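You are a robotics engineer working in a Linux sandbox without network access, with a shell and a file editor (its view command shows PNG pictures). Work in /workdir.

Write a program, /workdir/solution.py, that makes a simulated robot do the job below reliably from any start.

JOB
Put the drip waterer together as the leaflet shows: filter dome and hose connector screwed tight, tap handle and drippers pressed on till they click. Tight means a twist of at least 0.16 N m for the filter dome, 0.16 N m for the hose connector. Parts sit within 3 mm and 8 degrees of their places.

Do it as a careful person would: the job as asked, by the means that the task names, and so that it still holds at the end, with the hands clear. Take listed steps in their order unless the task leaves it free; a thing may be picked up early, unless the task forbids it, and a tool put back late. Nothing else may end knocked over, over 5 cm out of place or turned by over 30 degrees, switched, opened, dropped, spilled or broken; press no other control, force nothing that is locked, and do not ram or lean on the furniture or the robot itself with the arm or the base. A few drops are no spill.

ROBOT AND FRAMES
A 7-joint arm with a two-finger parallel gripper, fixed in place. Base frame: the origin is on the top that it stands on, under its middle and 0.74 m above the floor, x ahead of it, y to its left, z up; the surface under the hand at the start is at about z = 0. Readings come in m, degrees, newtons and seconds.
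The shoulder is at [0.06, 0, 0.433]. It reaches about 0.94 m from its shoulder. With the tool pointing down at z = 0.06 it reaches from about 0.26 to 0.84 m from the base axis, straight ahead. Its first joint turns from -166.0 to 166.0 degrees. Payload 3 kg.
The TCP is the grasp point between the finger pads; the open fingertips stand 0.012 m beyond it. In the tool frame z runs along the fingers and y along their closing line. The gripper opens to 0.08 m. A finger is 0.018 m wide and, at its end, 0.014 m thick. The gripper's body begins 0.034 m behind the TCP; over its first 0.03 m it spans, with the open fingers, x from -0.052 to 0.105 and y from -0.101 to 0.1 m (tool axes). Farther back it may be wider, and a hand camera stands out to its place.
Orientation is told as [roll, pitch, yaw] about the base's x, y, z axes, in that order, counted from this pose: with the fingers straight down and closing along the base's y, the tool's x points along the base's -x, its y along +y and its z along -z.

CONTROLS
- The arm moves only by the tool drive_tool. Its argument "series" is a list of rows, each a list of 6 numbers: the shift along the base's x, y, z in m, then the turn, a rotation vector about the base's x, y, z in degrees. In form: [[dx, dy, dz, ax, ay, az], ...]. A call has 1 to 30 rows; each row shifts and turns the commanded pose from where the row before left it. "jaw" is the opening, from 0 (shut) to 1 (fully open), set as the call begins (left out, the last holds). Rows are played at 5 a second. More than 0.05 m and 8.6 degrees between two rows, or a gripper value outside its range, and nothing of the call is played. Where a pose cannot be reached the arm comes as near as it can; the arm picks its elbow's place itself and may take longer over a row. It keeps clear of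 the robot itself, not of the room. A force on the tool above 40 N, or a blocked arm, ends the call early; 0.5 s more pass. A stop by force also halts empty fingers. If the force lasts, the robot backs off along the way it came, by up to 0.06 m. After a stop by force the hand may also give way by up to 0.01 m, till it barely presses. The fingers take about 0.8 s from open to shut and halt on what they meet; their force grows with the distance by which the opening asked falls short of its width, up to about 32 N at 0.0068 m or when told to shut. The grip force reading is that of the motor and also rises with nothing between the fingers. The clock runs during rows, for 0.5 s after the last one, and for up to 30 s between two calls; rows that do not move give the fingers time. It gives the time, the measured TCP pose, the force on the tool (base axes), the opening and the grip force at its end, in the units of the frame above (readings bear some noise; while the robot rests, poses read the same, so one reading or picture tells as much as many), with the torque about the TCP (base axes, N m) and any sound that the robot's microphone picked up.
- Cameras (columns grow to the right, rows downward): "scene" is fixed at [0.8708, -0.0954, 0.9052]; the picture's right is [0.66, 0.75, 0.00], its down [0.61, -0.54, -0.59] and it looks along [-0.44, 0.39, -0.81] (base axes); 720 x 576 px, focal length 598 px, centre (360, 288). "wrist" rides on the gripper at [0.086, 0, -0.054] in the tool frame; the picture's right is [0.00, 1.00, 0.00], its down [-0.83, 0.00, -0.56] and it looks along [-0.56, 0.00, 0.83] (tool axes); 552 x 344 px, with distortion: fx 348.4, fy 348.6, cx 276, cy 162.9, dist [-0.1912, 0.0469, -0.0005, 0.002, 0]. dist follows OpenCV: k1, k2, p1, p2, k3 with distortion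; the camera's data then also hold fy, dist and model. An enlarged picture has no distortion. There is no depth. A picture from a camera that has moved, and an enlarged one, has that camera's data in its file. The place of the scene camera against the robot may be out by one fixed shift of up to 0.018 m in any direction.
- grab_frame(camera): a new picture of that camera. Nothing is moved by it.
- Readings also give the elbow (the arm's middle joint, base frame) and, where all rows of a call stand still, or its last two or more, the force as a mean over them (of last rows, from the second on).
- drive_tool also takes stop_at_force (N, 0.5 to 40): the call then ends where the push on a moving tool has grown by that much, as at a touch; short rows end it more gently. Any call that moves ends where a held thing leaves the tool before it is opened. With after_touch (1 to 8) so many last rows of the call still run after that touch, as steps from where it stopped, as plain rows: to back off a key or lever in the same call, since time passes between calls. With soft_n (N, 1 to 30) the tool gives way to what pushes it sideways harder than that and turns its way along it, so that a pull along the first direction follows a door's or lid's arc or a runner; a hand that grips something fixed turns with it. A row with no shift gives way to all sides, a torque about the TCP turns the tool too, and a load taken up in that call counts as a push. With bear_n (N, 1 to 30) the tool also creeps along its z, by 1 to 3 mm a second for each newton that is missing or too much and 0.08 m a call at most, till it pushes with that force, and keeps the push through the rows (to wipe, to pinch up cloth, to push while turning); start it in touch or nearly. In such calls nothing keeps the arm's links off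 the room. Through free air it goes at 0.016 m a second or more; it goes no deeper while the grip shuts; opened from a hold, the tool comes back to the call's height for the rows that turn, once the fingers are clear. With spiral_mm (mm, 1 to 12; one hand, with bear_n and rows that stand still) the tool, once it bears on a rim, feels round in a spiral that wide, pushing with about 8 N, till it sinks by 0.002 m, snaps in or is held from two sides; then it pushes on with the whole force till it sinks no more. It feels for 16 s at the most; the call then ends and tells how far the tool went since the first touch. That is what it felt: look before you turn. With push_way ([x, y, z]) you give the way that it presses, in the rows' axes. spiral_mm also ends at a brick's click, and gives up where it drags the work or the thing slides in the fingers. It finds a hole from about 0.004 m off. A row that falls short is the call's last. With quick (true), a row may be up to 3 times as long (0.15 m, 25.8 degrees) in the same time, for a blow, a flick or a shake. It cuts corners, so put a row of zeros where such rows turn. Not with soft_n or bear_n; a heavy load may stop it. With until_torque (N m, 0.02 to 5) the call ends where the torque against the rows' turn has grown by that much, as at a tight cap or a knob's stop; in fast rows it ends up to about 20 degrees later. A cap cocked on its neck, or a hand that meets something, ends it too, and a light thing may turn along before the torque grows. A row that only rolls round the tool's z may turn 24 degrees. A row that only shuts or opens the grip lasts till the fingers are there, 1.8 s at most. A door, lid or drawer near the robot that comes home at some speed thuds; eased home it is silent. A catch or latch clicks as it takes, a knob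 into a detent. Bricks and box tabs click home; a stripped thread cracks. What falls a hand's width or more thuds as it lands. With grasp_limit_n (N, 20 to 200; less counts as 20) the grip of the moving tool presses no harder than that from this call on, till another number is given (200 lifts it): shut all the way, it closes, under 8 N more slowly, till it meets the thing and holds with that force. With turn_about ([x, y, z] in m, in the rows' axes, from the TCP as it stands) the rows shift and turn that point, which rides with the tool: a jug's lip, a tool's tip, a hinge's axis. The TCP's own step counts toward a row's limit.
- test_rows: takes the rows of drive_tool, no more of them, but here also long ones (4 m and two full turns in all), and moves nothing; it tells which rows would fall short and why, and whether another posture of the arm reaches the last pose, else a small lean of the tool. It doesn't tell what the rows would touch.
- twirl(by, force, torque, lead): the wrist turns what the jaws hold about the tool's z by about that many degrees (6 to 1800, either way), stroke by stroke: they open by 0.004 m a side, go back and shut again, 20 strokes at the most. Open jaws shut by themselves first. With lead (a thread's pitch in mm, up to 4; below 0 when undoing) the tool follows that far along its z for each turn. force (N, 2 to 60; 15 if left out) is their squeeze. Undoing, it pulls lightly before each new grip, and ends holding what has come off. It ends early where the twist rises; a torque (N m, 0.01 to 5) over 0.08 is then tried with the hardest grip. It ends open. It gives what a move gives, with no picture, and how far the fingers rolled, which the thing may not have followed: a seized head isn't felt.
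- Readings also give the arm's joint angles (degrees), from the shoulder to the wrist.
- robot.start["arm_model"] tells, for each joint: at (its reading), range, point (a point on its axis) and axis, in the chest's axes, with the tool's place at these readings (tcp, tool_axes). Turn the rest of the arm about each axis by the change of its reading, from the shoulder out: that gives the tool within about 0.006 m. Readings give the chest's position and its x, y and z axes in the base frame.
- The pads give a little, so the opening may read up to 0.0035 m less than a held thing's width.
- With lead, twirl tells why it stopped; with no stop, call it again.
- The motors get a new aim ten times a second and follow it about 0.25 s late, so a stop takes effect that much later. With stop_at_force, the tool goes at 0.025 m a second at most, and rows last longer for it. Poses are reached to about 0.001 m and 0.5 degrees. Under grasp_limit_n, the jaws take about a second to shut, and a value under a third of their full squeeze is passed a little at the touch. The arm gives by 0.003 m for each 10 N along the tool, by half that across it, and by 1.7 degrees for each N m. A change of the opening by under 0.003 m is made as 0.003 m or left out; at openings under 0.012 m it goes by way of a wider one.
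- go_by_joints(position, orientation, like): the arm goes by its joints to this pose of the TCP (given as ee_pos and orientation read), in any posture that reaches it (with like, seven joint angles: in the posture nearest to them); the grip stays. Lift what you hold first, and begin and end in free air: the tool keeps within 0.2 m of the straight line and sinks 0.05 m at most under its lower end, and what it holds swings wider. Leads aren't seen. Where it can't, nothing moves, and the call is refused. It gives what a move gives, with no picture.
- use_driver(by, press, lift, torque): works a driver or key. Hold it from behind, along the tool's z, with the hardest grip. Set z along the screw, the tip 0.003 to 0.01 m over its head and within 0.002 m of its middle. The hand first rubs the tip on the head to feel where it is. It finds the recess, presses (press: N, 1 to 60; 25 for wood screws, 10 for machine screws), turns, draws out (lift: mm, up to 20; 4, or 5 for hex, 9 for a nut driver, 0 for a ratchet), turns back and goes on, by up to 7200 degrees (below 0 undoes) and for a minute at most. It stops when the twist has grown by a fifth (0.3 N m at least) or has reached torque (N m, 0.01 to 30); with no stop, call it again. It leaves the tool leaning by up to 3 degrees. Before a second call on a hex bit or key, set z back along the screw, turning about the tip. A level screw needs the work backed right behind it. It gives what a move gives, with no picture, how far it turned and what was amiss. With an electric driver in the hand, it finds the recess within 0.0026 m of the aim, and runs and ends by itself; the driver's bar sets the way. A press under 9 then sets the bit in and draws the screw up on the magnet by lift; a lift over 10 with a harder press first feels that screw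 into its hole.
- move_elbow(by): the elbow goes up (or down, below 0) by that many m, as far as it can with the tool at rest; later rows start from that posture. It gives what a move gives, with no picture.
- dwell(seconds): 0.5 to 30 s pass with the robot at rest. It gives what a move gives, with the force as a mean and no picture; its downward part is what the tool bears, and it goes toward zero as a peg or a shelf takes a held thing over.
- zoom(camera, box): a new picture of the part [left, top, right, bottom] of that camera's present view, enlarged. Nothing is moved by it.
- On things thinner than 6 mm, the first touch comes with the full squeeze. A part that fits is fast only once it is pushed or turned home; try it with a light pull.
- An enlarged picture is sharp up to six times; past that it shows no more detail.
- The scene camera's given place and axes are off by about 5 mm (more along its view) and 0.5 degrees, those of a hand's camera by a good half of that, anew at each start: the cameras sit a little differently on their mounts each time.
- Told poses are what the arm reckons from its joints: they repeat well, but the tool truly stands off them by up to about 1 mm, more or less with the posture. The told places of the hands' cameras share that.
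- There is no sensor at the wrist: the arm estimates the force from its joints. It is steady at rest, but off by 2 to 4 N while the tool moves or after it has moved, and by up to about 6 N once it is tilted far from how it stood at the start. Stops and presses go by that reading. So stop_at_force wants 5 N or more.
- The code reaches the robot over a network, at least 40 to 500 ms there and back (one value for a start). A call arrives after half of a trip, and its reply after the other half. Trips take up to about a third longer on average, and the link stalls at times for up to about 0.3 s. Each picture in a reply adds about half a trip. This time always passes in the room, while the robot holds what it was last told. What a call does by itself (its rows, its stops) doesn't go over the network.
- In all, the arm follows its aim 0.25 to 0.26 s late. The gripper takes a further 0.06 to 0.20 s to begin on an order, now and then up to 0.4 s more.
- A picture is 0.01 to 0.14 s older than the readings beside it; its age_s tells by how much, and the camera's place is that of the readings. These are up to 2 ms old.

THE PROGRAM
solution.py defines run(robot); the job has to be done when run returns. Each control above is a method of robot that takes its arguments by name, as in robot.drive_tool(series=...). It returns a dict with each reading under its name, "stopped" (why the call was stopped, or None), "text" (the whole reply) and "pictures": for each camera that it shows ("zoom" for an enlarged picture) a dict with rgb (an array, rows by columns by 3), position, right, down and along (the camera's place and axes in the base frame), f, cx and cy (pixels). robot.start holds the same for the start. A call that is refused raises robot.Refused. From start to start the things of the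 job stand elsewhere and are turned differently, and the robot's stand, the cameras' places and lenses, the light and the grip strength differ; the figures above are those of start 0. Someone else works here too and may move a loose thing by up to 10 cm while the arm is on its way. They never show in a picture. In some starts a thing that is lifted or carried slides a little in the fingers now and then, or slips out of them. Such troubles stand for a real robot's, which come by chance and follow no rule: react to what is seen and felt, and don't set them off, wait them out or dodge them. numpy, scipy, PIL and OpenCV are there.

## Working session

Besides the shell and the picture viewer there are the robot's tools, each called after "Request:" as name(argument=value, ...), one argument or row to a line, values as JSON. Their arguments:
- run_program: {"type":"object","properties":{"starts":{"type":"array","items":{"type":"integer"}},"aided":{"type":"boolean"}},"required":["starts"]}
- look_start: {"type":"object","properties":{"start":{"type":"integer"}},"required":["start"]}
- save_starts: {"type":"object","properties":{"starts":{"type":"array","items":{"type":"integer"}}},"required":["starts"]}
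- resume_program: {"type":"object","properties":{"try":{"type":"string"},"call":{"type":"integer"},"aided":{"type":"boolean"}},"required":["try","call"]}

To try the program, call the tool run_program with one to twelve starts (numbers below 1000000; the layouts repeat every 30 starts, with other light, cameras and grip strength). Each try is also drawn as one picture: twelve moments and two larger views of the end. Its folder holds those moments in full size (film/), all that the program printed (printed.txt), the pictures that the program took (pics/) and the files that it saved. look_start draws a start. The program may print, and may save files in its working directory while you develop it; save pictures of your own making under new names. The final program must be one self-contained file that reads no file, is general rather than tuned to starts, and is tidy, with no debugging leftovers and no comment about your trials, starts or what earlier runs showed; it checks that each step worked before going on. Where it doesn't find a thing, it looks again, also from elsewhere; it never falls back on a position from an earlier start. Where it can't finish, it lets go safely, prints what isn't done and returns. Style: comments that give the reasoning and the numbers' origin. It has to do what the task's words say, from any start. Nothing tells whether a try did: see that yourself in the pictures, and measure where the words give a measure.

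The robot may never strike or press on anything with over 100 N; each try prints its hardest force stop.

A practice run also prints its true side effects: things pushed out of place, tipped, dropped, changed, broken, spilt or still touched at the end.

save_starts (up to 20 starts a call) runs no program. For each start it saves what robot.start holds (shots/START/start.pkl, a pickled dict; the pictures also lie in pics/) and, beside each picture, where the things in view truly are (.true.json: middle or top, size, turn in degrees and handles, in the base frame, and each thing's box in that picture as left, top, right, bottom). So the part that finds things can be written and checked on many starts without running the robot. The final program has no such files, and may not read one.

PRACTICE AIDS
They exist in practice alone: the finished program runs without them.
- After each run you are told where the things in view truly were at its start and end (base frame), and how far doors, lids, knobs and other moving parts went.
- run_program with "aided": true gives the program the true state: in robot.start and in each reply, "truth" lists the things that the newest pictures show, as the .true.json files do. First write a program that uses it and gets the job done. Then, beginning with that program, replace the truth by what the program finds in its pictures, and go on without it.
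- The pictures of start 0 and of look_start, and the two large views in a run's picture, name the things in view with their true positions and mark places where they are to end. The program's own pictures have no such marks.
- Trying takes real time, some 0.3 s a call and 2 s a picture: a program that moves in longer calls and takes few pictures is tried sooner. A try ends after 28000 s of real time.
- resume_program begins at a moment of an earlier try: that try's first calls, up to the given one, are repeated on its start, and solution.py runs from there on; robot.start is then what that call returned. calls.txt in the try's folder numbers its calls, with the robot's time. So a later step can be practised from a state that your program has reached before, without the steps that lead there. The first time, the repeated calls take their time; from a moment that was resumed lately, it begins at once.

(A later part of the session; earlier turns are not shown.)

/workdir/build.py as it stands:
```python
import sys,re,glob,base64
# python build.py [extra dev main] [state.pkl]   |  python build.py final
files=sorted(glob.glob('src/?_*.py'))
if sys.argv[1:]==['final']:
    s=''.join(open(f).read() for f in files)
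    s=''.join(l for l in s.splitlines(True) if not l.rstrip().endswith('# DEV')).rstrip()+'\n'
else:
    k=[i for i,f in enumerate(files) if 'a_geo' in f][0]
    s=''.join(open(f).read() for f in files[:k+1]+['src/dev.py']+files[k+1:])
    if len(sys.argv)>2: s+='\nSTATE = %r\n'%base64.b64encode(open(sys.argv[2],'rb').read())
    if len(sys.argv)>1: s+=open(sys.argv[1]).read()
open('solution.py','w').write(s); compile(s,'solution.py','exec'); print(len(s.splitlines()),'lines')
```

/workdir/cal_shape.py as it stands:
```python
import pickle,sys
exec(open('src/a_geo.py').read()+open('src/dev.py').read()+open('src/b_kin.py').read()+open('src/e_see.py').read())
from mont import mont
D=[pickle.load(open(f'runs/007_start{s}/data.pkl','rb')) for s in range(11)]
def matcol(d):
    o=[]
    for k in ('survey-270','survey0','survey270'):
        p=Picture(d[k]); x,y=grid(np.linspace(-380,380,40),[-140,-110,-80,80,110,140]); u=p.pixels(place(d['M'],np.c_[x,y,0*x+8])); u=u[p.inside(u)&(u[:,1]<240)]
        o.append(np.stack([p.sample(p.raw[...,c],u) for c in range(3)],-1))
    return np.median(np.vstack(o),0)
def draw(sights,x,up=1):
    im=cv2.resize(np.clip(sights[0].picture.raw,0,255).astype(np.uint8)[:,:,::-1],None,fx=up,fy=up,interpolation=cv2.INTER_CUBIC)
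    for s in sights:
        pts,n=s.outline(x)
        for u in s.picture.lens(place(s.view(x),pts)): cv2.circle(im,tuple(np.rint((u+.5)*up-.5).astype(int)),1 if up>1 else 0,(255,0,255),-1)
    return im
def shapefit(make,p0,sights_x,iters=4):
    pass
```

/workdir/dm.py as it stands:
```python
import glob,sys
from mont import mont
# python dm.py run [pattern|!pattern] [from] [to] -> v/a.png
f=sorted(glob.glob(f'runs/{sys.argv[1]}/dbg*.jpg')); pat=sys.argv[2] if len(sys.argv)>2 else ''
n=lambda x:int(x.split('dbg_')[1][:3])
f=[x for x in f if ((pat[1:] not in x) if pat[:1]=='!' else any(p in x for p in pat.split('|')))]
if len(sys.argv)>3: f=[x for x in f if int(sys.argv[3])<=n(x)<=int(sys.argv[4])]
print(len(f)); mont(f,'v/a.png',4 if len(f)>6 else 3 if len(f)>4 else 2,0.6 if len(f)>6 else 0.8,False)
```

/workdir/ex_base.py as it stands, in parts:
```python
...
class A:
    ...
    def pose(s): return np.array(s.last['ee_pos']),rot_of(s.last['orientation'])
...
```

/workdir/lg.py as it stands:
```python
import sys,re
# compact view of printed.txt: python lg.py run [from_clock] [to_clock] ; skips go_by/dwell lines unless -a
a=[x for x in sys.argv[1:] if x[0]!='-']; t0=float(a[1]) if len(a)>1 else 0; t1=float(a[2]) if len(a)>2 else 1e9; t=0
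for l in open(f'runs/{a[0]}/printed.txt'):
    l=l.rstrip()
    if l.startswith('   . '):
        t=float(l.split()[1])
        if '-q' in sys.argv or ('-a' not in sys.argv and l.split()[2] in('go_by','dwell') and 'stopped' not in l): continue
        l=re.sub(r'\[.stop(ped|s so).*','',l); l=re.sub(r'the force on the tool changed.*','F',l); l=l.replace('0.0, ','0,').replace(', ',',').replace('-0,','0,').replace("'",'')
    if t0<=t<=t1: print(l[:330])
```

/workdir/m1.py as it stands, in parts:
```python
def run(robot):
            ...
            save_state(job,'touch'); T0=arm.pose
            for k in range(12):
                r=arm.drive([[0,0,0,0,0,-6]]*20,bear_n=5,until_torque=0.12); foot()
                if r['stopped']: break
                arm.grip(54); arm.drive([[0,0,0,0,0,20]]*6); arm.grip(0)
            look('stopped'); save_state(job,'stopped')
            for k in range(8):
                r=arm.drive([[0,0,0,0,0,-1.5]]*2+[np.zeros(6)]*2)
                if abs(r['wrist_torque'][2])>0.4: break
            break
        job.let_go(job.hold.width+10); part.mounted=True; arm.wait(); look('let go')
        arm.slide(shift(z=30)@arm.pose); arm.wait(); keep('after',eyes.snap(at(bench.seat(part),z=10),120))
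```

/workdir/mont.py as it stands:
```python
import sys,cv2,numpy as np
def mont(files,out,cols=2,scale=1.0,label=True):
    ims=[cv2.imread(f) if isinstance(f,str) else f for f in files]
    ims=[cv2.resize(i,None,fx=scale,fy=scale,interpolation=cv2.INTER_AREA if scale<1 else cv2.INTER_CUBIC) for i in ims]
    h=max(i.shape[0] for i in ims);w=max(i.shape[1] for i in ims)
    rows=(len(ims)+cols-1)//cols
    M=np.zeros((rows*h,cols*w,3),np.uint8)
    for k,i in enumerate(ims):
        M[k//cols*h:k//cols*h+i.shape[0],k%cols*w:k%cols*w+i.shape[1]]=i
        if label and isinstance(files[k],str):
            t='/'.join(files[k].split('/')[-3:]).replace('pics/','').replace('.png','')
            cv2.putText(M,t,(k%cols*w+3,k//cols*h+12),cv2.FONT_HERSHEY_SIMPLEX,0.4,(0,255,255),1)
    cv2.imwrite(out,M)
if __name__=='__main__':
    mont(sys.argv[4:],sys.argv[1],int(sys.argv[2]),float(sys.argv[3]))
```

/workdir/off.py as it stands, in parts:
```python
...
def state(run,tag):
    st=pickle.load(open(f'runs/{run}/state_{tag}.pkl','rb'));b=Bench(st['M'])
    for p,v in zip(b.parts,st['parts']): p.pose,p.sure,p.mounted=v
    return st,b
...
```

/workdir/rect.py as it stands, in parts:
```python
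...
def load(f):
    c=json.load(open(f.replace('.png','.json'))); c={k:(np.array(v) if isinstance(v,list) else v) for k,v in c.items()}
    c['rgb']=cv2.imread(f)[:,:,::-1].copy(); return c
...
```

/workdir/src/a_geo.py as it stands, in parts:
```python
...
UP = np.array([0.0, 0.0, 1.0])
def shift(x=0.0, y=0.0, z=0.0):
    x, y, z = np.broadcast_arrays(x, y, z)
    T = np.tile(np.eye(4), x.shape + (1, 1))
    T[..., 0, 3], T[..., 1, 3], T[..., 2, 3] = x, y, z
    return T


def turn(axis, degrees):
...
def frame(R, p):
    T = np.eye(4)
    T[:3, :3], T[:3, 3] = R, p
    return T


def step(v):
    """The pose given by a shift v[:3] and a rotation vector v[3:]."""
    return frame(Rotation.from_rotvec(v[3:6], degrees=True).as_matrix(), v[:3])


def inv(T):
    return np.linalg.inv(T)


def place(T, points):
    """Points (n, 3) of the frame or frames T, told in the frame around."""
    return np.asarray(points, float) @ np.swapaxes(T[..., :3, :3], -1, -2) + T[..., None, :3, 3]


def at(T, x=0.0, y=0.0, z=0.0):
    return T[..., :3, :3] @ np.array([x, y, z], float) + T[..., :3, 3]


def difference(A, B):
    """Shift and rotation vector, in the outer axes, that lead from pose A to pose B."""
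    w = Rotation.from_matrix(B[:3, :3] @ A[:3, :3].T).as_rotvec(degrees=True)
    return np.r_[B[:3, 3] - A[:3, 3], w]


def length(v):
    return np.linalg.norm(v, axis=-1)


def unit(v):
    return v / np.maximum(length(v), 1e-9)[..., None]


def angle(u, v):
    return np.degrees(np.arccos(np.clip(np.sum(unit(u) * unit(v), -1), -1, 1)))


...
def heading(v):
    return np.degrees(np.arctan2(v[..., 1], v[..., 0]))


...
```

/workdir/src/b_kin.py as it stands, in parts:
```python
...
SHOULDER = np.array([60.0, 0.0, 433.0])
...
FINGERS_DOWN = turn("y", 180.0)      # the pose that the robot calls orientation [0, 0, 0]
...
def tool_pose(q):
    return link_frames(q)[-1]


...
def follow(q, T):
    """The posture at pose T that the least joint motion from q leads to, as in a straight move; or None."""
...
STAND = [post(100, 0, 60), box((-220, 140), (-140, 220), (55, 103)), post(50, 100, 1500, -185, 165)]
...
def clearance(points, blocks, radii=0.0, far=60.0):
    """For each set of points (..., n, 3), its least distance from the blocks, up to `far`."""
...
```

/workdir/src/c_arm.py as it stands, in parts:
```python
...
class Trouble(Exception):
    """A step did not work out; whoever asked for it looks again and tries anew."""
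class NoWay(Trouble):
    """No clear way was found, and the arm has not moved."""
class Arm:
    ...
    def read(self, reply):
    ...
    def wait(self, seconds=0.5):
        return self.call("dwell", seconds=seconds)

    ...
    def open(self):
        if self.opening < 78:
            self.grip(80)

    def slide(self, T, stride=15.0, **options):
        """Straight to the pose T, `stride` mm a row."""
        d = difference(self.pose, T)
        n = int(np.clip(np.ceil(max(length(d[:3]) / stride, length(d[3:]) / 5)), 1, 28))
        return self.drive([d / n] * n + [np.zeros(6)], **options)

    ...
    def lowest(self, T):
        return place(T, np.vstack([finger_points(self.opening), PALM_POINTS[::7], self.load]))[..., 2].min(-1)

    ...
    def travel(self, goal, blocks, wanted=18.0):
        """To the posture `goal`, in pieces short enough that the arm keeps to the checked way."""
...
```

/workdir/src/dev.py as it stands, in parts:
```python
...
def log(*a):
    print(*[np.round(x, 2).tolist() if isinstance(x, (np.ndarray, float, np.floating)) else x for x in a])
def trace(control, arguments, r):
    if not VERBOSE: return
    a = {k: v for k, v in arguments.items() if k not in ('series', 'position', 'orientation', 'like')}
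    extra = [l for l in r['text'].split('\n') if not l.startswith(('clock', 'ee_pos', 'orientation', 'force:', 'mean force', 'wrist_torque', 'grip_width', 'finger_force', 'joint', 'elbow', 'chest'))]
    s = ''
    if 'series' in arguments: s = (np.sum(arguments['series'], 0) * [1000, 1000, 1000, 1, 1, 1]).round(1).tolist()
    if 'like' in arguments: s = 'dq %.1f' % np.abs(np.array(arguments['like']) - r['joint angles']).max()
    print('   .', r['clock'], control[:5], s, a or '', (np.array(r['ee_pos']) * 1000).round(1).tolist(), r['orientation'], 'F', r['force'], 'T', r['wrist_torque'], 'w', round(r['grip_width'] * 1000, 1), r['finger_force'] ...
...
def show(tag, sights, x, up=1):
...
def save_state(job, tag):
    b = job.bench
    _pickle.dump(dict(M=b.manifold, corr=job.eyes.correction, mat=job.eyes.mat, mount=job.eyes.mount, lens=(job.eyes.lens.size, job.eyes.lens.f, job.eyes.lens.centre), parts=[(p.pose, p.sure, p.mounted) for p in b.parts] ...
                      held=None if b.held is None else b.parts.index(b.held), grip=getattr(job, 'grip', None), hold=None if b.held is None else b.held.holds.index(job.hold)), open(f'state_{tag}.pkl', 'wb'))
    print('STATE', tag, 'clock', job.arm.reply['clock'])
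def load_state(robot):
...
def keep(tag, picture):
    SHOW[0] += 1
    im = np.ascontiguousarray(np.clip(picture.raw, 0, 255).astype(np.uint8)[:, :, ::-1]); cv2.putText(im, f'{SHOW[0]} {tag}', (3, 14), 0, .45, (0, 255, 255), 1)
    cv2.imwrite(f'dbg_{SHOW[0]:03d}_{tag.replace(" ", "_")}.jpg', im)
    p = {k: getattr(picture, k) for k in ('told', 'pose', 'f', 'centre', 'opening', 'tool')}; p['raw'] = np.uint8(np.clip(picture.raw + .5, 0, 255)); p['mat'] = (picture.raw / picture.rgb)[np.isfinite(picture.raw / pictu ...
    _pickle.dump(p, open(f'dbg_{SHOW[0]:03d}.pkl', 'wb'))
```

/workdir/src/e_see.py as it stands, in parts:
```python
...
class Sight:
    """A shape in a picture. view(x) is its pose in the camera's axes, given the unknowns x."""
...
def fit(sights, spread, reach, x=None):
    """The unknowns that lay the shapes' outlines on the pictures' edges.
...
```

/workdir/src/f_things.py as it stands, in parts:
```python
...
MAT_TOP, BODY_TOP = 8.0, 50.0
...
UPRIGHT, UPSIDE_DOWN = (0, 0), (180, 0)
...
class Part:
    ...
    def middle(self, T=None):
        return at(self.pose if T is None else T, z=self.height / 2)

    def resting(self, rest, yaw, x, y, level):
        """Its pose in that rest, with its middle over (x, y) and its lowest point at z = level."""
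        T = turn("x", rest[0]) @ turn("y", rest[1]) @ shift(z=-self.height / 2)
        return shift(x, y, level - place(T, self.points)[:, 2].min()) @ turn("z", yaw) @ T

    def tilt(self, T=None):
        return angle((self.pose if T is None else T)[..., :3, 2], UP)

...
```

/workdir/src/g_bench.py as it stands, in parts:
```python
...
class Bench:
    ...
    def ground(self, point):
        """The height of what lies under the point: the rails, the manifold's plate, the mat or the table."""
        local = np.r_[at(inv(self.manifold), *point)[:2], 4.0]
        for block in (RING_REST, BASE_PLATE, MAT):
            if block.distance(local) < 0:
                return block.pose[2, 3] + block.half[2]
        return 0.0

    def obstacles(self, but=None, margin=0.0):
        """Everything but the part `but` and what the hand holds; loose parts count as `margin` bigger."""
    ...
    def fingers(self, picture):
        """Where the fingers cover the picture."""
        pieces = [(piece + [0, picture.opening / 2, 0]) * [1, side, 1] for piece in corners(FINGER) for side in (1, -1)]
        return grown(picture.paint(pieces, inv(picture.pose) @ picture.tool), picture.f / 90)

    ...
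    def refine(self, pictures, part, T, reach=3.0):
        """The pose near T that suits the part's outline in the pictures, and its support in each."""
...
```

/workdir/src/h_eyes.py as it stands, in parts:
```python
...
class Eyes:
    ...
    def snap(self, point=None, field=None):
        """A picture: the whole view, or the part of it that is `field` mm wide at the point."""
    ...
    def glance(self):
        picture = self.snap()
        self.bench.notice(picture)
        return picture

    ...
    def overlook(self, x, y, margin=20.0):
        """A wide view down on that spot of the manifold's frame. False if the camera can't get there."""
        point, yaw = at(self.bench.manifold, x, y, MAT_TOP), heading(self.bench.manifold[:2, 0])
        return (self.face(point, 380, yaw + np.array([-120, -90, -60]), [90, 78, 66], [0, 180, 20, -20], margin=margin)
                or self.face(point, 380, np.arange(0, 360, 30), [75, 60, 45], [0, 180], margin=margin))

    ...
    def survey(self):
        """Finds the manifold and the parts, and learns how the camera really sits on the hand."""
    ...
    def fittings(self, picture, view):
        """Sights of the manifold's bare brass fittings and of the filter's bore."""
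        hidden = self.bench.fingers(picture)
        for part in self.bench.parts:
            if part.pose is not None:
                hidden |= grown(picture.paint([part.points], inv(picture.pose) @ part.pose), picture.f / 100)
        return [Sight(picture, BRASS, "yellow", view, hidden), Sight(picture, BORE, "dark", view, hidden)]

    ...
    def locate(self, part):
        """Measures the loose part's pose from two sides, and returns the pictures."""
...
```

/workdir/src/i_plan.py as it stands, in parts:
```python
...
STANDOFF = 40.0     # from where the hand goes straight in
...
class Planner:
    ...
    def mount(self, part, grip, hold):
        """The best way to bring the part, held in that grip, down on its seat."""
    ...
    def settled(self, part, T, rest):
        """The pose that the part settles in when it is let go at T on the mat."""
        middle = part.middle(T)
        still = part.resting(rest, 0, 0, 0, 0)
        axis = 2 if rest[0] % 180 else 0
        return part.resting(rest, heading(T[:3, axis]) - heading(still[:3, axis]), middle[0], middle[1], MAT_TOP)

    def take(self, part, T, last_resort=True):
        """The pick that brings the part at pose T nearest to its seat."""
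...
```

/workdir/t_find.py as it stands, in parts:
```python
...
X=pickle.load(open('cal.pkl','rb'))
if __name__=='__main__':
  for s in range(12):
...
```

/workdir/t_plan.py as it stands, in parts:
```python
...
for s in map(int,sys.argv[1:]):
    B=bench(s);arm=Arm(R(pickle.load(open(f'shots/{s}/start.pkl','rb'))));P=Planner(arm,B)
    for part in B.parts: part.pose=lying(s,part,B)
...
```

Request:
resume_program(
  try="012_start0",
  call=211,
)

```text
start 0: the program ran to its end; ended at 500 s after 153 calls; force stops 0; side effects: none; picture: runs/013_start0/film.png
truly, at the start (base frame, m): sealing ring middle [0.19, 0.37, 0.021], turned 0.0 degrees; filter cartridge middle [0.138, 0.43, 0.032], turned 65.0 degrees; filter dome middle [0.079, 0.389, 0.038], turned -7.0 degrees; hose connector middle [0.255, 0.229, 0.021], turned 42.0 degrees; tap handle middle [0.69, 0.203, 0.016], turned 43.0 degrees; red dripper middle [0.72, 0.319, 0.018], turned 126.0 degrees; black dripper middle [0.703, 0.414, 0.018], turned 0.0 degrees; green dripper middle [0.823, 0.364, 0.018], turned -11.0 degrees; white dripper middle [0.787, 0.412, 0.018], turned -9.0 degrees; waterer leaflet middle [0.44, 0.585, 0.134], turned 0.0 degrees; drip manifold middle [0.44, 0.31, 0.039], turned 0.0 degrees; watering board middle [0.44, 0.315, 0.009], turned 0.0 degrees
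truly, at the end (base frame, m): sealing ring middle [0.418, 0.31, 0.056], turned -6.0 degrees; filter dome middle [0.42, 0.31, 0.088], turned -59.0 degrees; hose connector middle [0.256, 0.227, 0.021], turned 15.0 degrees; tap handle middle [0.69, 0.203, 0.016], turned 43.0 degrees; red dripper middle [0.717, 0.316, 0.018], turned -135.0 degrees; black dripper middle [0.703, 0.41, 0.018], turned -99.0 degrees; green dripper middle [0.822, 0.361, 0.018], turned -110.0 degrees; white dripper middle [0.786, 0.408, 0.018], turned -108.0 degrees; drip manifold middle [0.44, 0.31, 0.039], turned 0.0 degrees; watering board middle [0.44, 0.315, 0.009], turned 0.0 degrees; waterer leaflet middle [0.44, 0.585, 0.134], turned 0.0 degrees
120 99.1 [1.2, 0.2, 0.0] -0.05 0.03 -0.05 -0.06 -0.02 0.09 0.05 0.04 -0.01 -0.04 0.00 0.00 0.05 -0.06 -0.04 0.04 0.04 0.01 0.09 -0.03
240 98.9 [-3.7, -0.3, -1.5] -0.04 -0.04 0.02 0.03 0.03 0.01 -0.08 -0.09 0.06 0.01 -0.03 0.01 -0.02 0.00 0.03 0.22 0.86 0.56 0.28 0.90
360 98.9 [-2.3, 1.6, 0.6] 1.18 0.84 0.58 0.39 1.02 0.90 0.09 0.22 1.10 0.88 0.51 0.53 0.91 1.00 0.80 0.66 1.04 0.81 0.53 0.85
480 98.0 [1.8, 2.4, -0.3] 0.08 0.92 0.42 0.60 0.81 0.87 0.85 0.56 1.03 0.72 0.86 0.47 0.94 1.02 0.73 0.41 1.05 0.82 0.82 0.29
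600 99.0 [11.1, -11.3, 5.0] 0.16 0.93 0.93 0.65 0.44 0.86 0.86 0.22 0.41 0.89 1.00 0.34 0.94 0.78 0.91 0.37 0.89 1.11 0.69 0.12
720 97.2 [-4.3, 1.8, 4.8] 0.34 1.07 0.66 0.77 0.57 0.94 0.73 0.69 0.28 1.16 0.87 0.83 0.35 0.97 0.91 0.78 0.88 0.86 0.82 0.58
```

```bash
cd /workdir
python - <<'E'
import re
s=open('src/h_eyes.py').read()
s=s.rstrip()+'''

    def in_hand(self, part, grip, over_seat=False):
        """The grip as a picture shows it, or None. Over the seat, the same picture corrects the manifold's place."""
        arm, bench = self.arm, self.bench
        arm.wait()
        T = arm.pose @ inv(grip)
        picture = self.snap(at(T) if over_seat else part.middle(T), 135)
        back = inv(picture.pose) @ arm.pose
        # Between flat pads a part can slide along them and swing about the closing line, and little else.
        spread = [1.5, 0.3, 3, 0.7, 5, 0.7] if not part.holds[0].out else [1.5, 1, 2, 4, 4, 4]
        sag = np.r_[-arm.pose[2, :3] * [1, 0, 1], 0, 0, 0]
        best = (0.4, None)
        for slid, swung in itertools.product((0, 5, 10), (0, -15, 15)):
            held = step(slid * sag) @ turn("y", swung) @ inv(grip)
            sight = Sight(picture, part.outline, part.colour, lambda x: back @ step(x) @ held, bench.fingers(picture))
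            x, _ = fit([sight], spread, 3.5)
            support = sight.support * min(1.0, sight.count / 25)
            if support > best[0] + 0.03:
                best = (support, step(x) @ held)
                show(f"held {part.name}", [sight], x)  # DEV
            if best[0] > 0.7:
                break
        if best[1] is None:
            keep("lost", picture)  # DEV
            return None
        log("in hand", part.name, best[0], difference(inv(grip), best[1]))  # DEV
        part.pose = arm.pose @ best[1]
        if over_seat:
            manifold = bench.manifold
            sights = self.fittings(picture, lambda x: inv(picture.pose) @ manifold @ shift(*x))
            x, spread = fit(sights, [1, 1, 0.2], 3)
            show("seat", sights, x)  # DEV
            log("seat", x, spread, sights[0].support, sights[0].count)  # DEV
            if sights[0].support > 0.5:
                bench.manifold = manifold @ shift(x[0], x[1])
        return inv(best[1])


'''
open('src/h_eyes.py','w').write(s)
E
cat > src/j_job.py <<'E'
# ---------------------------------------------------------------------------
# The job.
# ---------------------------------------------------------------------------

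class Job:
    def __init__(self, robot):
        self.arm = Arm(robot)
        self.eyes = Eyes(self.arm)
        self.bench = self.planner = self.grip = self.hold = None

    def prepare(self):
        self.eyes.survey()
        self.bench = self.eyes.bench
        self.planner = Planner(self.arm, self.bench)

    def carry(self, grip):
        """Notes how the held part sits in the hand: `grip` is the tool's pose in the part's frame."""
        self.grip = grip
        self.arm.load = place(inv(grip), self.bench.held.skin)
        self.bench.held.pose = self.arm.pose @ inv(grip)

    def squeeze(self, hold, force=200):
        self.arm.grip(0, grasp_limit_n=20 if hold.out else force)
        return -4.5 < self.arm.opening - hold.width < 2.5

    def let_go(self, opening):
        part = self.bench.held
        part.pose = self.arm.pose @ inv(self.grip)
        self.arm.grip(opening)
        self.bench.held, self.arm.load = None, np.zeros((0, 3))

    def check_hold(self, over_seat=False):
        part = self.bench.held
        grip = self.eyes.in_hand(part, self.grip, over_seat) if self.arm.opening > self.hold.width - 5 else None
        if grip is None:
            raise Trouble(f"the {part.name} has slipped")
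        self.carry(grip)

    def pick(self, part, move, pictures):
        arm, bench = self.arm, self.bench
        grip, opening = inv(part.pose) @ move.tool, move.hold.opening
        arm.grip(opening)
        arm.travel(move.start, bench.obstacles())
        arm.wait()
        self.eyes.glance()
        picture = self.eyes.snap(part.middle(), 70 + part.radius)
        T, supports = bench.refine(pictures + [picture], part, part.pose)
        log("recheck", np.array(supports), difference(part.pose, T))  # DEV
        if supports[-1] < 0.4:
            raise Trouble(f"the {part.name} is no longer where it was")
        part.pose = T
        tool = T @ grip
        arm.slide(tool @ shift(z=-8))
        arm.slide(tool, stride=1.5, stop_at_force=8)
        log("pick error", difference(arm.pose, tool))  # DEV
        if not self.squeeze(move.hold):
            raise Trouble(f"the {part.name} was missed")
        bench.held, self.hold = part, move.hold
        self.carry(inv(T) @ arm.pose)
        arm.slide(shift(z=20) @ arm.pose)
        self.check_hold()

    def put(self, rest):
        arm, bench, part = self.arm, self.bench, self.bench.held
        move = self.planner.put(part, self.grip, self.hold, rest)
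        if move is None:
            raise NoWay(f"no place to set the {part.name} down")
        arm.travel(move.start, bench.obstacles())
        self.check_hold()
        gap = place(part.pose, part.points)[:, 2].min() - MAT_TOP
        tool = shift(z=-gap) @ arm.pose
        arm.slide(shift(z=5) @ tool)
        arm.slide(shift(z=-1) @ tool, stride=1, stop_at_force=5)
        log("put", place(arm.pose @ inv(self.grip), part.points)[:, 2].min(), part.tilt(arm.pose @ inv(self.grip)))  # DEV
        self.let_go(self.hold.opening)
        part.pose = self.planner.settled(part, part.pose, rest)
        arm.wait()
        arm.slide(arm.pose @ shift(z=-STANDOFF))

    def fetch(self, part):
        for _ in range(6):
            pictures = self.eyes.locate(part)
            move = self.planner.take(part, part.pose)
            if move is None:
                raise NoWay(f"the {part.name} can't be reached")
            log("take", part.name, move.hold.axis, move.rest, angle(move.tool[:3, 2], -UP), move.cost)  # DEV
            self.pick(part, move, pictures)
            if move.rest is None:
                return
            self.put(move.rest)
        raise Trouble(f"the {part.name} does not stay standing")

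    def hover(self, part):
        """Brings the held part over its seat. Returns the tool's pose at which it would be home."""
        arm, bench = self.arm, self.bench
        move = self.planner.mount(part, self.grip, self.hold)
        if move is None:
            raise NoWay(f"no way to the seat of the {part.name}")
        arm.travel(move.start, bench.obstacles())
        self.check_hold(over_seat=True)
        seat = bench.seat(part)
        spin = heading((inv(seat) @ part.pose)[:2, 0])
        return seat @ turn("z", spin if part.round else 180 * round(spin / 180)) @ self.grip


E
python - <<'E'
import pickle,numpy as np
exec(open('off.py').read())
st,b=state('012_start0','stopped')
st['parts'][2]=(b.manifold@shift(-20,0,58.5),1.0,True); st['held']=None
pickle.dump(st,open('runs/013_start0/state_end.pkl','wb'))
E
cat > m2.py <<'E'

def run(robot):
    job=load_state(robot)
    arm,eyes,bench,planner=job.arm,job.eyes,job.bench,job.planner
    arm.slide(shift(z=60)@arm.pose)
    foot=lambda:log('foot',at(inv(bench.manifold)@arm.pose@inv(job.grip)))
    part=bench.parts[3]
    look=lambda tag,z=5:keep(tag,eyes.snap(at(bench.seat(part),z=z),120))
    job.fetch(part)
    home=job.hover(part); save_state(job,'hover')
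    arm.slide(shift(z=part.rise+3)@home)
    arm.slide(shift(z=-3)@home,stride=1,stop_at_force=5); foot(); arm.wait(); look('down'); save_state(job,'touch')
E
tail -1 runs/013_start0/calls.txt; python build.py m2.py runs/013_start0/state_end.pkl
```

```text
364 500.1 s zoom
1499 lines
```

Request:
resume_program(
  try="013_start0",
  call=364,
)

```text
start 0: the program crashed; ended at 561 s after 42 calls; force stops 0; side effects: none; picture: runs/014_start0/film.png
truly, at the start (base frame, m): sealing ring middle [0.19, 0.37, 0.021], turned 0.0 degrees; filter cartridge middle [0.138, 0.43, 0.032], turned 65.0 degrees; filter dome middle [0.079, 0.389, 0.038], turned -7.0 degrees; hose connector middle [0.255, 0.229, 0.021], turned 42.0 degrees; tap handle middle [0.69, 0.203, 0.016], turned 43.0 degrees; red dripper middle [0.72, 0.319, 0.018], turned 126.0 degrees; black dripper middle [0.703, 0.414, 0.018], turned 0.0 degrees; green dripper middle [0.823, 0.364, 0.018], turned -11.0 degrees; white dripper middle [0.787, 0.412, 0.018], turned -9.0 degrees; waterer leaflet middle [0.44, 0.585, 0.134], turned 0.0 degrees; drip manifold middle [0.44, 0.31, 0.039], turned 0.0 degrees; watering board middle [0.44, 0.315, 0.009], turned 0.0 degrees
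truly, at the end (base frame, m): sealing ring middle [0.418, 0.31, 0.056], turned -6.0 degrees; filter dome middle [0.42, 0.31, 0.088], turned -59.0 degrees; hose connector middle [0.47, 0.188, 0.021], turned 95.0 degrees; tap handle middle [0.69, 0.203, 0.016], turned 43.0 degrees; red dripper middle [0.717, 0.316, 0.018], turned -135.0 degrees; black dripper middle [0.703, 0.41, 0.018], turned -99.0 degrees; green dripper middle [0.822, 0.361, 0.018], turned -110.0 degrees; white dripper middle [0.786, 0.408, 0.018], turned -108.0 degrees; drip manifold middle [0.44, 0.31, 0.039], turned 0.0 degrees; watering board middle [0.44, 0.315, 0.009], turned 0.0 degrees; waterer leaflet middle [0.44, 0.585, 0.134], turned 0.0 degrees
9.8] F [-0.9, -0.8, -1.7] T [0.15, -0.08, 0.02] w 44.6 0.0  ['stops so far: 1, the hardest at 40 N']
   . 552.6 drive [0.0, 0.0, 0.0, 0.0, 0.0, 0.0] {'jaw': 1.0} [481.6, 176.2, 65.8] [0.2, -8.3, 139.8] F [-0.9, -0.9, -1.7] T [0.16, -0.07, 0.02] w 79.8 0.1  ['stops so far: 1, the hardest at 40 N']
   . 553.8 go_by dq 2.2  [487.8, 177.6, 124.8] [0.1, 0.1, 150.1] F [-0.2, 0.4, -0.5] T [-0.14, -0.04, -0.08] w 79.8 0.1  ['stops so far: 1, the hardest at 40 N']
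   . 554.9 dwell  {'seconds': 0.5} [487.8, 177.6, 124.6] [0.1, 0.0, 150.0] F [0.2, 1.0, -0.5] T [-0.19, -0.01, -0.09] w 79.8 0.1  ['stops so far: 1, the hardest at 40 N']
   . 557.6 go_by dq 4.7  [486.9, 197.9, 124.4] [0.3, 0.0, -149.9] F [-0.3, -1.3, -2.3] T [0.12, -0.04, -0.01] w 79.8 0.0  ['stops so far: 1, the hardest at 40 N']
   . 558.7 dwell  {'seconds': 0.5} [486.9, 197.9, 124.4] [0.2, 0.0, -150.0] F [-0.4, -1.3, -2.3] T [0.12, -0.04, -0.03] w 79.8 0.0  ['stops so far: 1, the hardest at 40 N']
   guess hose connector 0.87 [0.9, 0.91] [471.04, 188.96, 22.19] 107.59
   guess hose connector 0.85 [0.48, 0.25] [478.18, 182.13, 31.41] 1.27
   guess hose connector 0.71 [0.62, 0.51] [470.1, 188.7, 19.48] 110.83
   guess hose connector 0.65 [0.12, 0.18] [484.93, 181.72, 21.84] 108.94
   guess hose connector 0.65 [0.28, 0.33] [475.99, 176.21, 21.72] 112.18
located hose connector [471.04, 188.96, 22.19] tilt 107.59 heading 140.9
take hose connector x (0, 0) 27.59 5.31
   . 561.3 drive [0.0, 0.0, 0.0, 0.0, 0.0, 0.0] {'jaw': 0.5625} [486.9, 197.8, 124.3] [0.2, 0.0, -150.0] F [-0.4, -1.2, -2.2] T [0.11, -0.05, -0.01] w 44.6 0.1  ['stops so far: 1, the hardest at 40 N']
Traceback (most recent call last):
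  File "solution.py", line 1496, in run
    job.fetch(part)
    ~~~~~~~~~^^^^^^
  File "solution.py", line 1467, in fetch
    self.pick(part, move, pictures)
    ~~~~~~~~~^^^^^^^^^^^^^^^^^^^^^^
  File "solution.py", line 1423, in pick
    arm.travel(move.start, bench.obstacles())
    ~~~~~~~~~~^^^^^^^^^^^^^^^^^^^^^^^^^^^^^^^
  File "solution.py", line 431, in travel
    for stop in self.route(goal, blocks, wanted):
                ~~~~~~~~~~^^^^^^^^^^^^^^^^^^^^^^
  File "solution.py", line 427, in route
    raise NoWay("no clear way to the next pose")
<run_path>.NoWay: no clear way to the next pose
```

```bash
cd /workdir && python lg.py 014_start0 | cut -c1-170 | head -48; python dm.py 014_start0 'held|lost'
```

```text
   . 502.0 drive [0,0,60,0,0,0.0]  [420,309.9,156.6] [0,-0.4,-44.9] F [0.7,0.6,-1.3] T [-0.07,0.16,-0.06] w 55.4 0.0  
   . 503.0 drive [0,0,0,0,0,0.0] {jaw: 1.0} [420,310,156.6] [0,-0.4,-44.9] F [0.6,0.6,-1.3] T [-0.07,0.16,-0.07] w 79.6 0.0  
   guess hose connector 0.89 [0.84, 0.96] [256.45, 227.88, 21.42] 107.95
   guess hose connector 0.73 [0.14, 0.42] [250.82, 222.22, 28.97] 2.14
   guess hose connector 0.68 [0.19, 0.21] [258.71, 223.98, 21.15] 107.28
   guess hose connector 0.67 [0.16, 0.21] [253.22, 229.24, 20.77] 109.15
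   guess hose connector 0.64 [0.15, 0.09] [250.96, 216.83, 21.63] 110.13
located hose connector [256.45, 227.88, 21.42] tilt 107.95 heading 45.4
take hose connector x (109, 0) 3.95 0.32
   . 517.4 drive [0,0,0,0,0,0.0] {jaw: 0.5625} [261.9,230.4,126.7] [0.1,14.3,30.1] F [-0.5,-0.2,-2.5] T [-0.06,0.02,0.0] w 44.4 0.0  
recheck [0.83, 0.96, 0.81] [0.16, 0.01, -0.8, 0.45, -0.86, 0.12]
   . 522.0 drive [-1.4,-1.5,-32.5,0.7,-0.8,0.0]  [251.2,222.1,31.7] [-0.2,3.1,45.5] F [-0.2,0.3,-1.8] T [-0.01,0.03,0.05] w 44.4 0.1  
   . 524.0 drive [-0.2,0.1,-8.3,0,-0.1,0.0] {stop_at_force: 8} [251.6,222.8,23.3] [-0.2,2.7,45.5] F [-1.5,-0.3,0.0] T [0.1,-0.15,0.05] w 44.4 0.1  
pick error [-0.62, -0.62, 0.13, -0.3, 0.16, 0.01]
   . 525.7 drive [0,0,0,0,0,0.0] {jaw: 0,grasp_limit_n: 200} [251.6,222.8,23.4] [-0.2,2.6,45.5] F [-1.8,-0.2,0.1] T [0.12,-0.17,0.05] w 30.6 32.2  
   . 527.0 drive [0,0,20,0,0,0.0]  [251.5,222.3,43.1] [-0.2,2.7,45.5] F [-1.2,0.5,-2.6] T [-0.18,-0.14,-0.01] w 30.6 31.6  
in hand hose connector 0.73 [-2.55, 0.47, 0.87, -0.17, 12.98, 0.28]
in hand hose connector 0.89 [-0.97, -0.56, 0.66, 0.11, -1.4, -0.4]
   . 545.6 drive [0,0,-20,0,0,0.0]  [478.1,179.9,32.8] [0.2,-8.4,139.8] F [0.2,1.3,-1.3] T [-0.24,0.08,0.05] w 30.6 31.5  
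   . 547.8 drive [-0.4,0.2,-6.0,0,0,0.0] {stop_at_force: 5} [477.6,180.3,26.7] [0.2,-8.3,139.8] F [0.6,0.7,-2.3] T [-0.09,0.13,-0.03] w 30.6 31.8  
put 6.92 107.71
   . 548.9 drive [0,0,0,0,0,0.0] {jaw: 0.5625} [477.6,180.3,26.7] [0.2,-8.3,139.8] F [0.6,0.8,-1.5] T [-0.1,0.13,-0.03] w 44.6 0.0  
   . 551.4 drive [4.5,-3.6,39.6,0,0,0.0]  [481.7,176.1,65.9] [0.2,-8.3,139.8] F [-0.9,-0.8,-1.7] T [0.15,-0.08,0.02] w 44.6 0.0  
   . 552.6 drive [0,0,0,0,0,0.0] {jaw: 1.0} [481.6,176.2,65.8] [0.2,-8.3,139.8] F [-0.9,-0.9,-1.7] T [0.16,-0.07,0.02] w 79.8 0.1  
   guess hose connector 0.87 [0.9, 0.91] [471.04, 188.96, 22.19] 107.59
   guess hose connector 0.85 [0.48, 0.25] [478.18, 182.13, 31.41] 1.27
   guess hose connector 0.71 [0.62, 0.51] [470.1, 188.7, 19.48] 110.83
   guess hose connector 0.65 [0.12, 0.18] [484.93, 181.72, 21.84] 108.94
   guess hose connector 0.65 [0.28, 0.33] [475.99, 176.21, 21.72] 112.18
located hose connector [471.04, 188.96, 22.19] tilt 107.59 heading 140.9
take hose connector x (0, 0) 27.59 5.31
   . 561.3 drive [0,0,0,0,0,0.0] {jaw: 0.5625} [486.9,197.8,124.3] [0.2,0,-150.0] F [-0.4,-1.2,-2.2] T [0.11,-0.05,-0.01] w 44.6 0.1  
Traceback (most recent call last):
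  File "solution.py", line 1496, in run
    job.fetch(part)
    ~~~~~~~~~^^^^^^
  File "solution.py", line 1467, in fetch
    self.pick(part, move, pictures)
    ~~~~~~~~~^^^^^^^^^^^^^^^^^^^^^^
  File "solution.py", line 1423, in pick
    arm.travel(move.start, bench.obstacles())
    ~~~~~~~~~~^^^^^^^^^^^^^^^^^^^^^^^^^^^^^^^
  File "solution.py", line 431, in travel
    for stop in self.route(goal, blocks, wanted):
6
```

View /workdir/v/a.png

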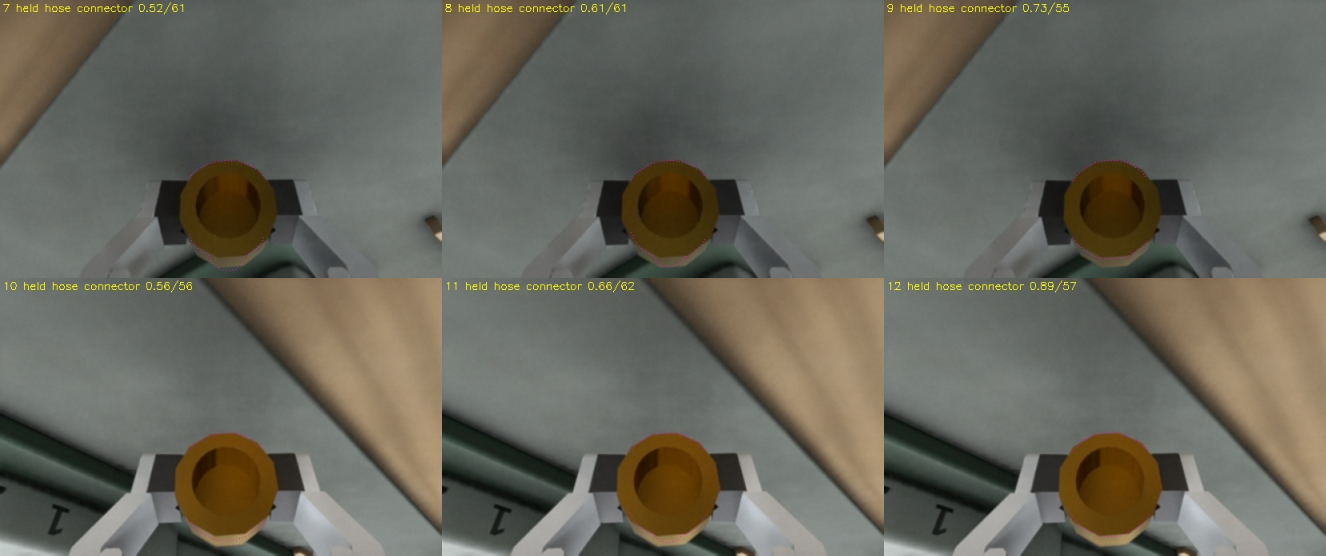

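```bash
cd /workdir && nproc && cat > sim.py <<'E'
# offline planning test: python sim.py seed_from seed_to [-v] ; fake robot + fake eyes
import sys,glob,pickle,time,json
src=''.join(open(f).read() for f in sorted(glob.glob('src/?_*.py')))
exec(src)
V='-v' in sys.argv
def log(*a):
    if V: print('   ',*[np.round(x,2).tolist() if isinstance(x,(np.ndarray,float,np.floating)) else x for x in a])
trace=show=keep=lambda *a,**k:None
class Fake:
    class Refused(Exception): pass
    def __init__(s,st): s.start=st; s.q=np.array(st['joint angles']); s.w=.08; s.n=0; s.width=0
    def reply(s,stopped=None):
        T=tool_pose(s.q); s.n+=1
        return {'ee_pos':(T[:3,3]/1000).tolist(),'orientation':Rotation.from_matrix(T[:3,:3]@FINGERS_DOWN[:3,:3]).as_euler('xyz',degrees=True).tolist(),'joint angles':s.q.tolist(),'grip_width':s.w,'force':[0,0,0],'stopped':stopped,'text':'','clock':0,'wrist_torque':[0,0,0]}
    def dwell(s,seconds): return s.reply()
    def go_by_joints(s,position,orientation,like): s.q=np.array(like); return s.reply()
    def drive_tool(s,series,jaw=None,**k):
        if jaw is not None: s.w=max(jaw*.08,s.width/1000 if jaw==0 else 0)
        T=tool_pose(s.q)
        for r in series:
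            T=frame(Rotation.from_rotvec(r[3:],degrees=True).as_matrix()@T[:3,:3],T[:3,3]+1000*np.array(r[:3]))
            q=follow(s.q,T)
            if q is None: print('   row falls short'); return s.reply('short')
            s.q=q
        return s.reply()
def layouts():
    out={}
    for s in range(12):
        th={t['name']:t for f in sorted(glob.glob(f'shots/{s}/pics/*.true.json')) for t in json.load(open(f))['things']}
        out[s]=th
    return out
L=layouts()
def scene(seed):
    rng=np.random.default_rng(seed); s=seed%12; th=L[s]
    m=th['drip manifold']; b=th['watering board']; M=shift(*1000*np.array(m['centre'][:2]))@turn('z',m['yaw'])
    if M[:2,1]@M[:2,3]<0: M=M@turn('z',180)
    B=Bench(M)
    for p in B.parts:
        t=th.get(p.name)
        for tries in range(200):
            c=1000*np.array(t['centre']) if t else at(M,rng.uniform(230,380),rng.uniform(-120,120),20)
            if tries or rng.random()<0.15*(seed>=12): c=c+np.r_[unit(rng.normal(size=2))*rng.uniform(20,100),0]
            tilt=t['tilt'] if t else 90
            rest=min(p.rests,key=lambda r:abs(r[0]+r[1]-tilt))
            p.pose=p.resting(rest,rng.uniform(0,360),c[0],c[1],B.ground(c))
            if p is B.parts[0] and not tries and clearance(place(p.pose,p.skin),B.obstacles(but=p)+STAND)>-1: break
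            if clearance(place(p.pose,p.skin),[k for k in B.obstacles(but=p) if at(k.pose,z=k.half[2])[2]>9]+STAND)>12 and length(c-SHOULDER)<985 and abs(at(inv(M),*c)[1])<150 and abs(at(inv(M),*c)[0])<390: break
        p.sure=1
    return B,pickle.load(open(f'shots/{s}/start.pkl','rb'))
def one(seed):
    B,st=scene(seed); R=Fake(st); job=Job(R); job.arm.read(R.reply()); job.bench=job.eyes.bench=B; job.planner=Planner(job.arm,B); e=job.eyes
    e.snap=lambda *a:type('P',(),{'pose':job.arm.pose@e.mount})(); e.glance=lambda:None
    B.measure=lambda pics,part:part.pose; B.refine=lambda pics,part,T:(T,[1]*3); e.in_hand=lambda part,grip,over_seat=False:grip
    sq=job.squeeze
    def squeeze(hold,*a,**k): R.width=hold.width; return sq(hold,*a,**k)
    job.squeeze=squeeze
    o=[]; pick=job.pick
    def pk(part,move,pics): o[-1]+={None:'M',UPRIGHT:'s'}.get(move.rest,'r')+'%d'%angle(move.tool[:3,2],-UP); pick(part,move,pics)
    job.pick=pk
    e.overlook(0,-60); t0=time.time()
    for part in B.parts:
        o.append(part.name.split()[-1][:4]+':' if 'drip' not in part.name else part.name[:3]+':')
        try:
            job.fetch(part); home=job.hover(part); job.arm.slide(shift(z=part.drop)@home); job.let_go(job.hold.width+7); job.arm.slide(shift(z=45)@job.arm.pose)
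        except Trouble as x:
            o[-1]+=f' **{x} @{at(inv(B.manifold),*part.middle())[:2].round()} r{length(part.middle()[:2]-SHOULDER[:2]):.0f} t{part.tilt():.0f}**'
            if '-x' in sys.argv: raise
            B.held=None; job.arm.load=np.zeros((0,3)); R.q=np.array(st['joint angles']); job.arm.read(R.reply())
        part.pose=B.seat(part); part.mounted=True
    return f'{seed} '+' '.join(o)+f' {time.time()-t0:.0f}s'
if __name__=='__main__':
    from multiprocessing import Pool
    seeds=range(int(sys.argv[1]),int(sys.argv[2]))
    for l in (map(one,seeds) if len(seeds)==1 else Pool().imap(one,seeds)):
        if '**' in l or '-f' not in sys.argv: print(l,flush=True)
E
export OMP_NUM_THREADS=1 OPENBLAS_NUM_THREADS=1; time python sim.py 0 12
```

```text
2
0 ring:s43 **the sealing ring can't be reached @[ -30. -125.] r396 t0** cart:M0 dome:M0 conn:s37M0 hand:s37M9 red:s49M0 bla:s45M0 gre: **the green dripper can't be reached @[383.  54.] r845 t89** whi:r28s49M0 30s
1 ring:M0 cart:M0 dome:M0 conn:s32M0 hand:s32M9 red:s49M10 bla:s25M9 gre:r12s20M10 whi:s49M9 34s
2 ring:M0 cart:M0 dome:M0 conn:s53M0 hand:s37M0 red:s32M0 bla:s29M0 gre:s29M0 whi:s49M0 19s
3 ring:M0 cart:M0 dome:s0s0s0s0s0s0 **the filter dome does not stay standing @[-360.  117.] r428 t0** conn:s53M0 hand:r0s37M10 red:r10s41M10 bla:s25M0 gre:s49M0 whi:s41M0 53s
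4 ring:M0 cart:M0 dome:M0 conn:r0s37M0 hand:s33M9 red:r36s29M0 bla:s41M0 gre:r0s32M0 whi:r27s41M0 49s
5 ring:M0 cart:M0 dome:M0 conn:s32M0 hand: **the tap handle can't be reached @[ -14. -117.] r397 t180** red:s20M0 bla:s20 **no clear way to the next pose @[306.  80.] r334 t89** gre:s49M0 whi:s49M0 16s
6 ring:M0 cart:M0 **no clear way to the next pose @[-386.   14.] r324 t0** dome:M0 conn:r0s57M0 hand:s32M9 red:s45M0 bla:r0s49M0 gre:r2s41M0 whi:s32M0 44s
7 ring:M0 cart:M0 dome:M0 conn:s37M0 hand:s32M9 red:s45M9 bla:r2s49M0 gre:s20M9 whi:s49M10 28s
8 ring: **the sealing ring can't be reached @[279. 117.] r785 t0** cart:M0 dome:M0 conn:r8s37M0 hand:r0s37M9 red:s25M0 bla:s32M0 gre:r26s41M0 whi:r20s29M0 47s
9 ring:M0 cart:M0 dome:M0 conn:s53M0 hand:s32M9 **no clear way to the next pose @[ 120. -125.] r441 t0** red:s32M0 bla:r0s45M0 gre:s16M0 whi:s32M0 29s
10 ring:M0 cart:M0 dome:M0 conn:r21s37M0 hand:s57M0 red:s49M0 bla:r0s45M0 gre:s41M0 whi:s32M0 38smultiprocessing.pool.RemoteTraceback: 
"""
Traceback (most recent call last):
  File "/workdir/sim.py", line 51, in one
    B,st=scene(seed); R=Fake(st); job=Job(R); job.arm.read(R.reply()); job.bench=job.eyes.bench=B; job.planner=Planner(job.arm,B); e=job.eyes
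         ~~~~~^^^^^^
  File "/workdir/sim.py", line 35, in scene
    m=th['drip manifold']; b=th['watering board']; M=shift(*1000*np.array(m['centre'][:2]))@turn('z',m['yaw'])
      ~~^^^^^^^^^^^^^^^^^
KeyError: 'drip manifold'
"""

The above exception was the direct cause of the following exception:

Traceback (most recent call last):
  File "/workdir/sim.py", line 74, in <module>
    for l in (map(one,seeds) if len(seeds)==1 else Pool().imap(one,seeds)):
              ^^^^^^^^^^^^^^^^^^^^^^^^^^^^^^^^^^^^^^^^^^^^^^^^^^^^^^^^^^^
KeyError: 'drip manifold'

real	3m32.117s
user	6m23.283s
sys	0m5.180s
```

```bash
cd /workdir && python - <<'E'
s=open('sim.py').read()
a=s.index('def layouts'); b=s.index('    B=Bench(M)')
s=s[:a]+'''try: L=pickle.load(open('lay.pkl','rb'))
except OSError:
    L=[]
    for k in range(11):
        d=pickle.load(open(f'runs/007_start{k}/data.pkl','rb')); L.append((d['truth'],d['M']))
    pickle.dump(L,open('lay.pkl','wb'))
def scene(seed):
    rng=np.random.default_rng(seed); s=seed%11; th,M=L[s]
'''+s[b:]
s=s.replace('seed>=12','seed>=11')
open('sim.py','w').write(s)
E
cat > t1.py <<'E'
import sys; sys.argv+=['-x']
exec(open('sim.py').read().split("if __name__")[0])
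import traceback
try: print(one(int(sys.argv[1])))
except Trouble as x:
    tb=sys.exc_info()[2]
    while tb.tb_next: tb=tb.tb_next
    F=tb.tb_frame.f_locals; print(x)
    if 'at_ends' in F:
        print('start',F['start'].round(),'goal',F['goal'].round(),F['at_ends'],len(F['leave']),len(F['arrive']),F['self'].lowest(F['ends']))
        c=F['clear'];print(c(F['start'],F['leave'][-1]),c(F['leave'][-1],F['arrive'][-1]),c(F['arrive'][-1],F['goal']))
E
export OMP_NUM_THREADS=1 OPENBLAS_NUM_THREADS=1; time python sim.py 0 11 -f
```

```text
0 ring:s43 **the sealing ring can't be reached @[ -30. -125.] r396 t0** cart:M0 dome:M0 conn:s37M0 hand:s37M9 red:s49M0 bla:s45M0 gre: **the green dripper can't be reached @[383.  54.] r845 t89** whi:r28s49M0 33s
3 ring:M0 cart:M0 dome:s0s0s0s0s0s0 **the filter dome does not stay standing @[-360.  117.] r428 t0** conn:s53M0 hand:r0s37M10 red:r10s41M10 bla:s25M0 gre:s49M0 whi:s41M0 56s
5 ring:M0 cart:M0 dome:M0 conn:s32M0 hand: **the tap handle can't be reached @[ -14. -117.] r397 t180** red:s20M0 bla:s20 **no clear way to the next pose @[306.  80.] r334 t89** gre:s49M0 whi:s49M0 18s
6 ring:M0 cart:M0 **no clear way to the next pose @[-386.   14.] r324 t0** dome:M0 conn:r0s57M0 hand:s32M9 red:s45M0 bla:r0s49M0 gre:r2s41M0 whi:s32M0 47s
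9 ring:M0 cart:M0 dome:M0 conn:s53M0 hand:s32M9 **no clear way to the next pose @[ 120. -125.] r441 t0** red:s32M0 bla:r0s45M0 gre:s16M0 whi:s32M0 29s
real	3m43.397s
user	6m36.187s
sys	0m4.440s
```

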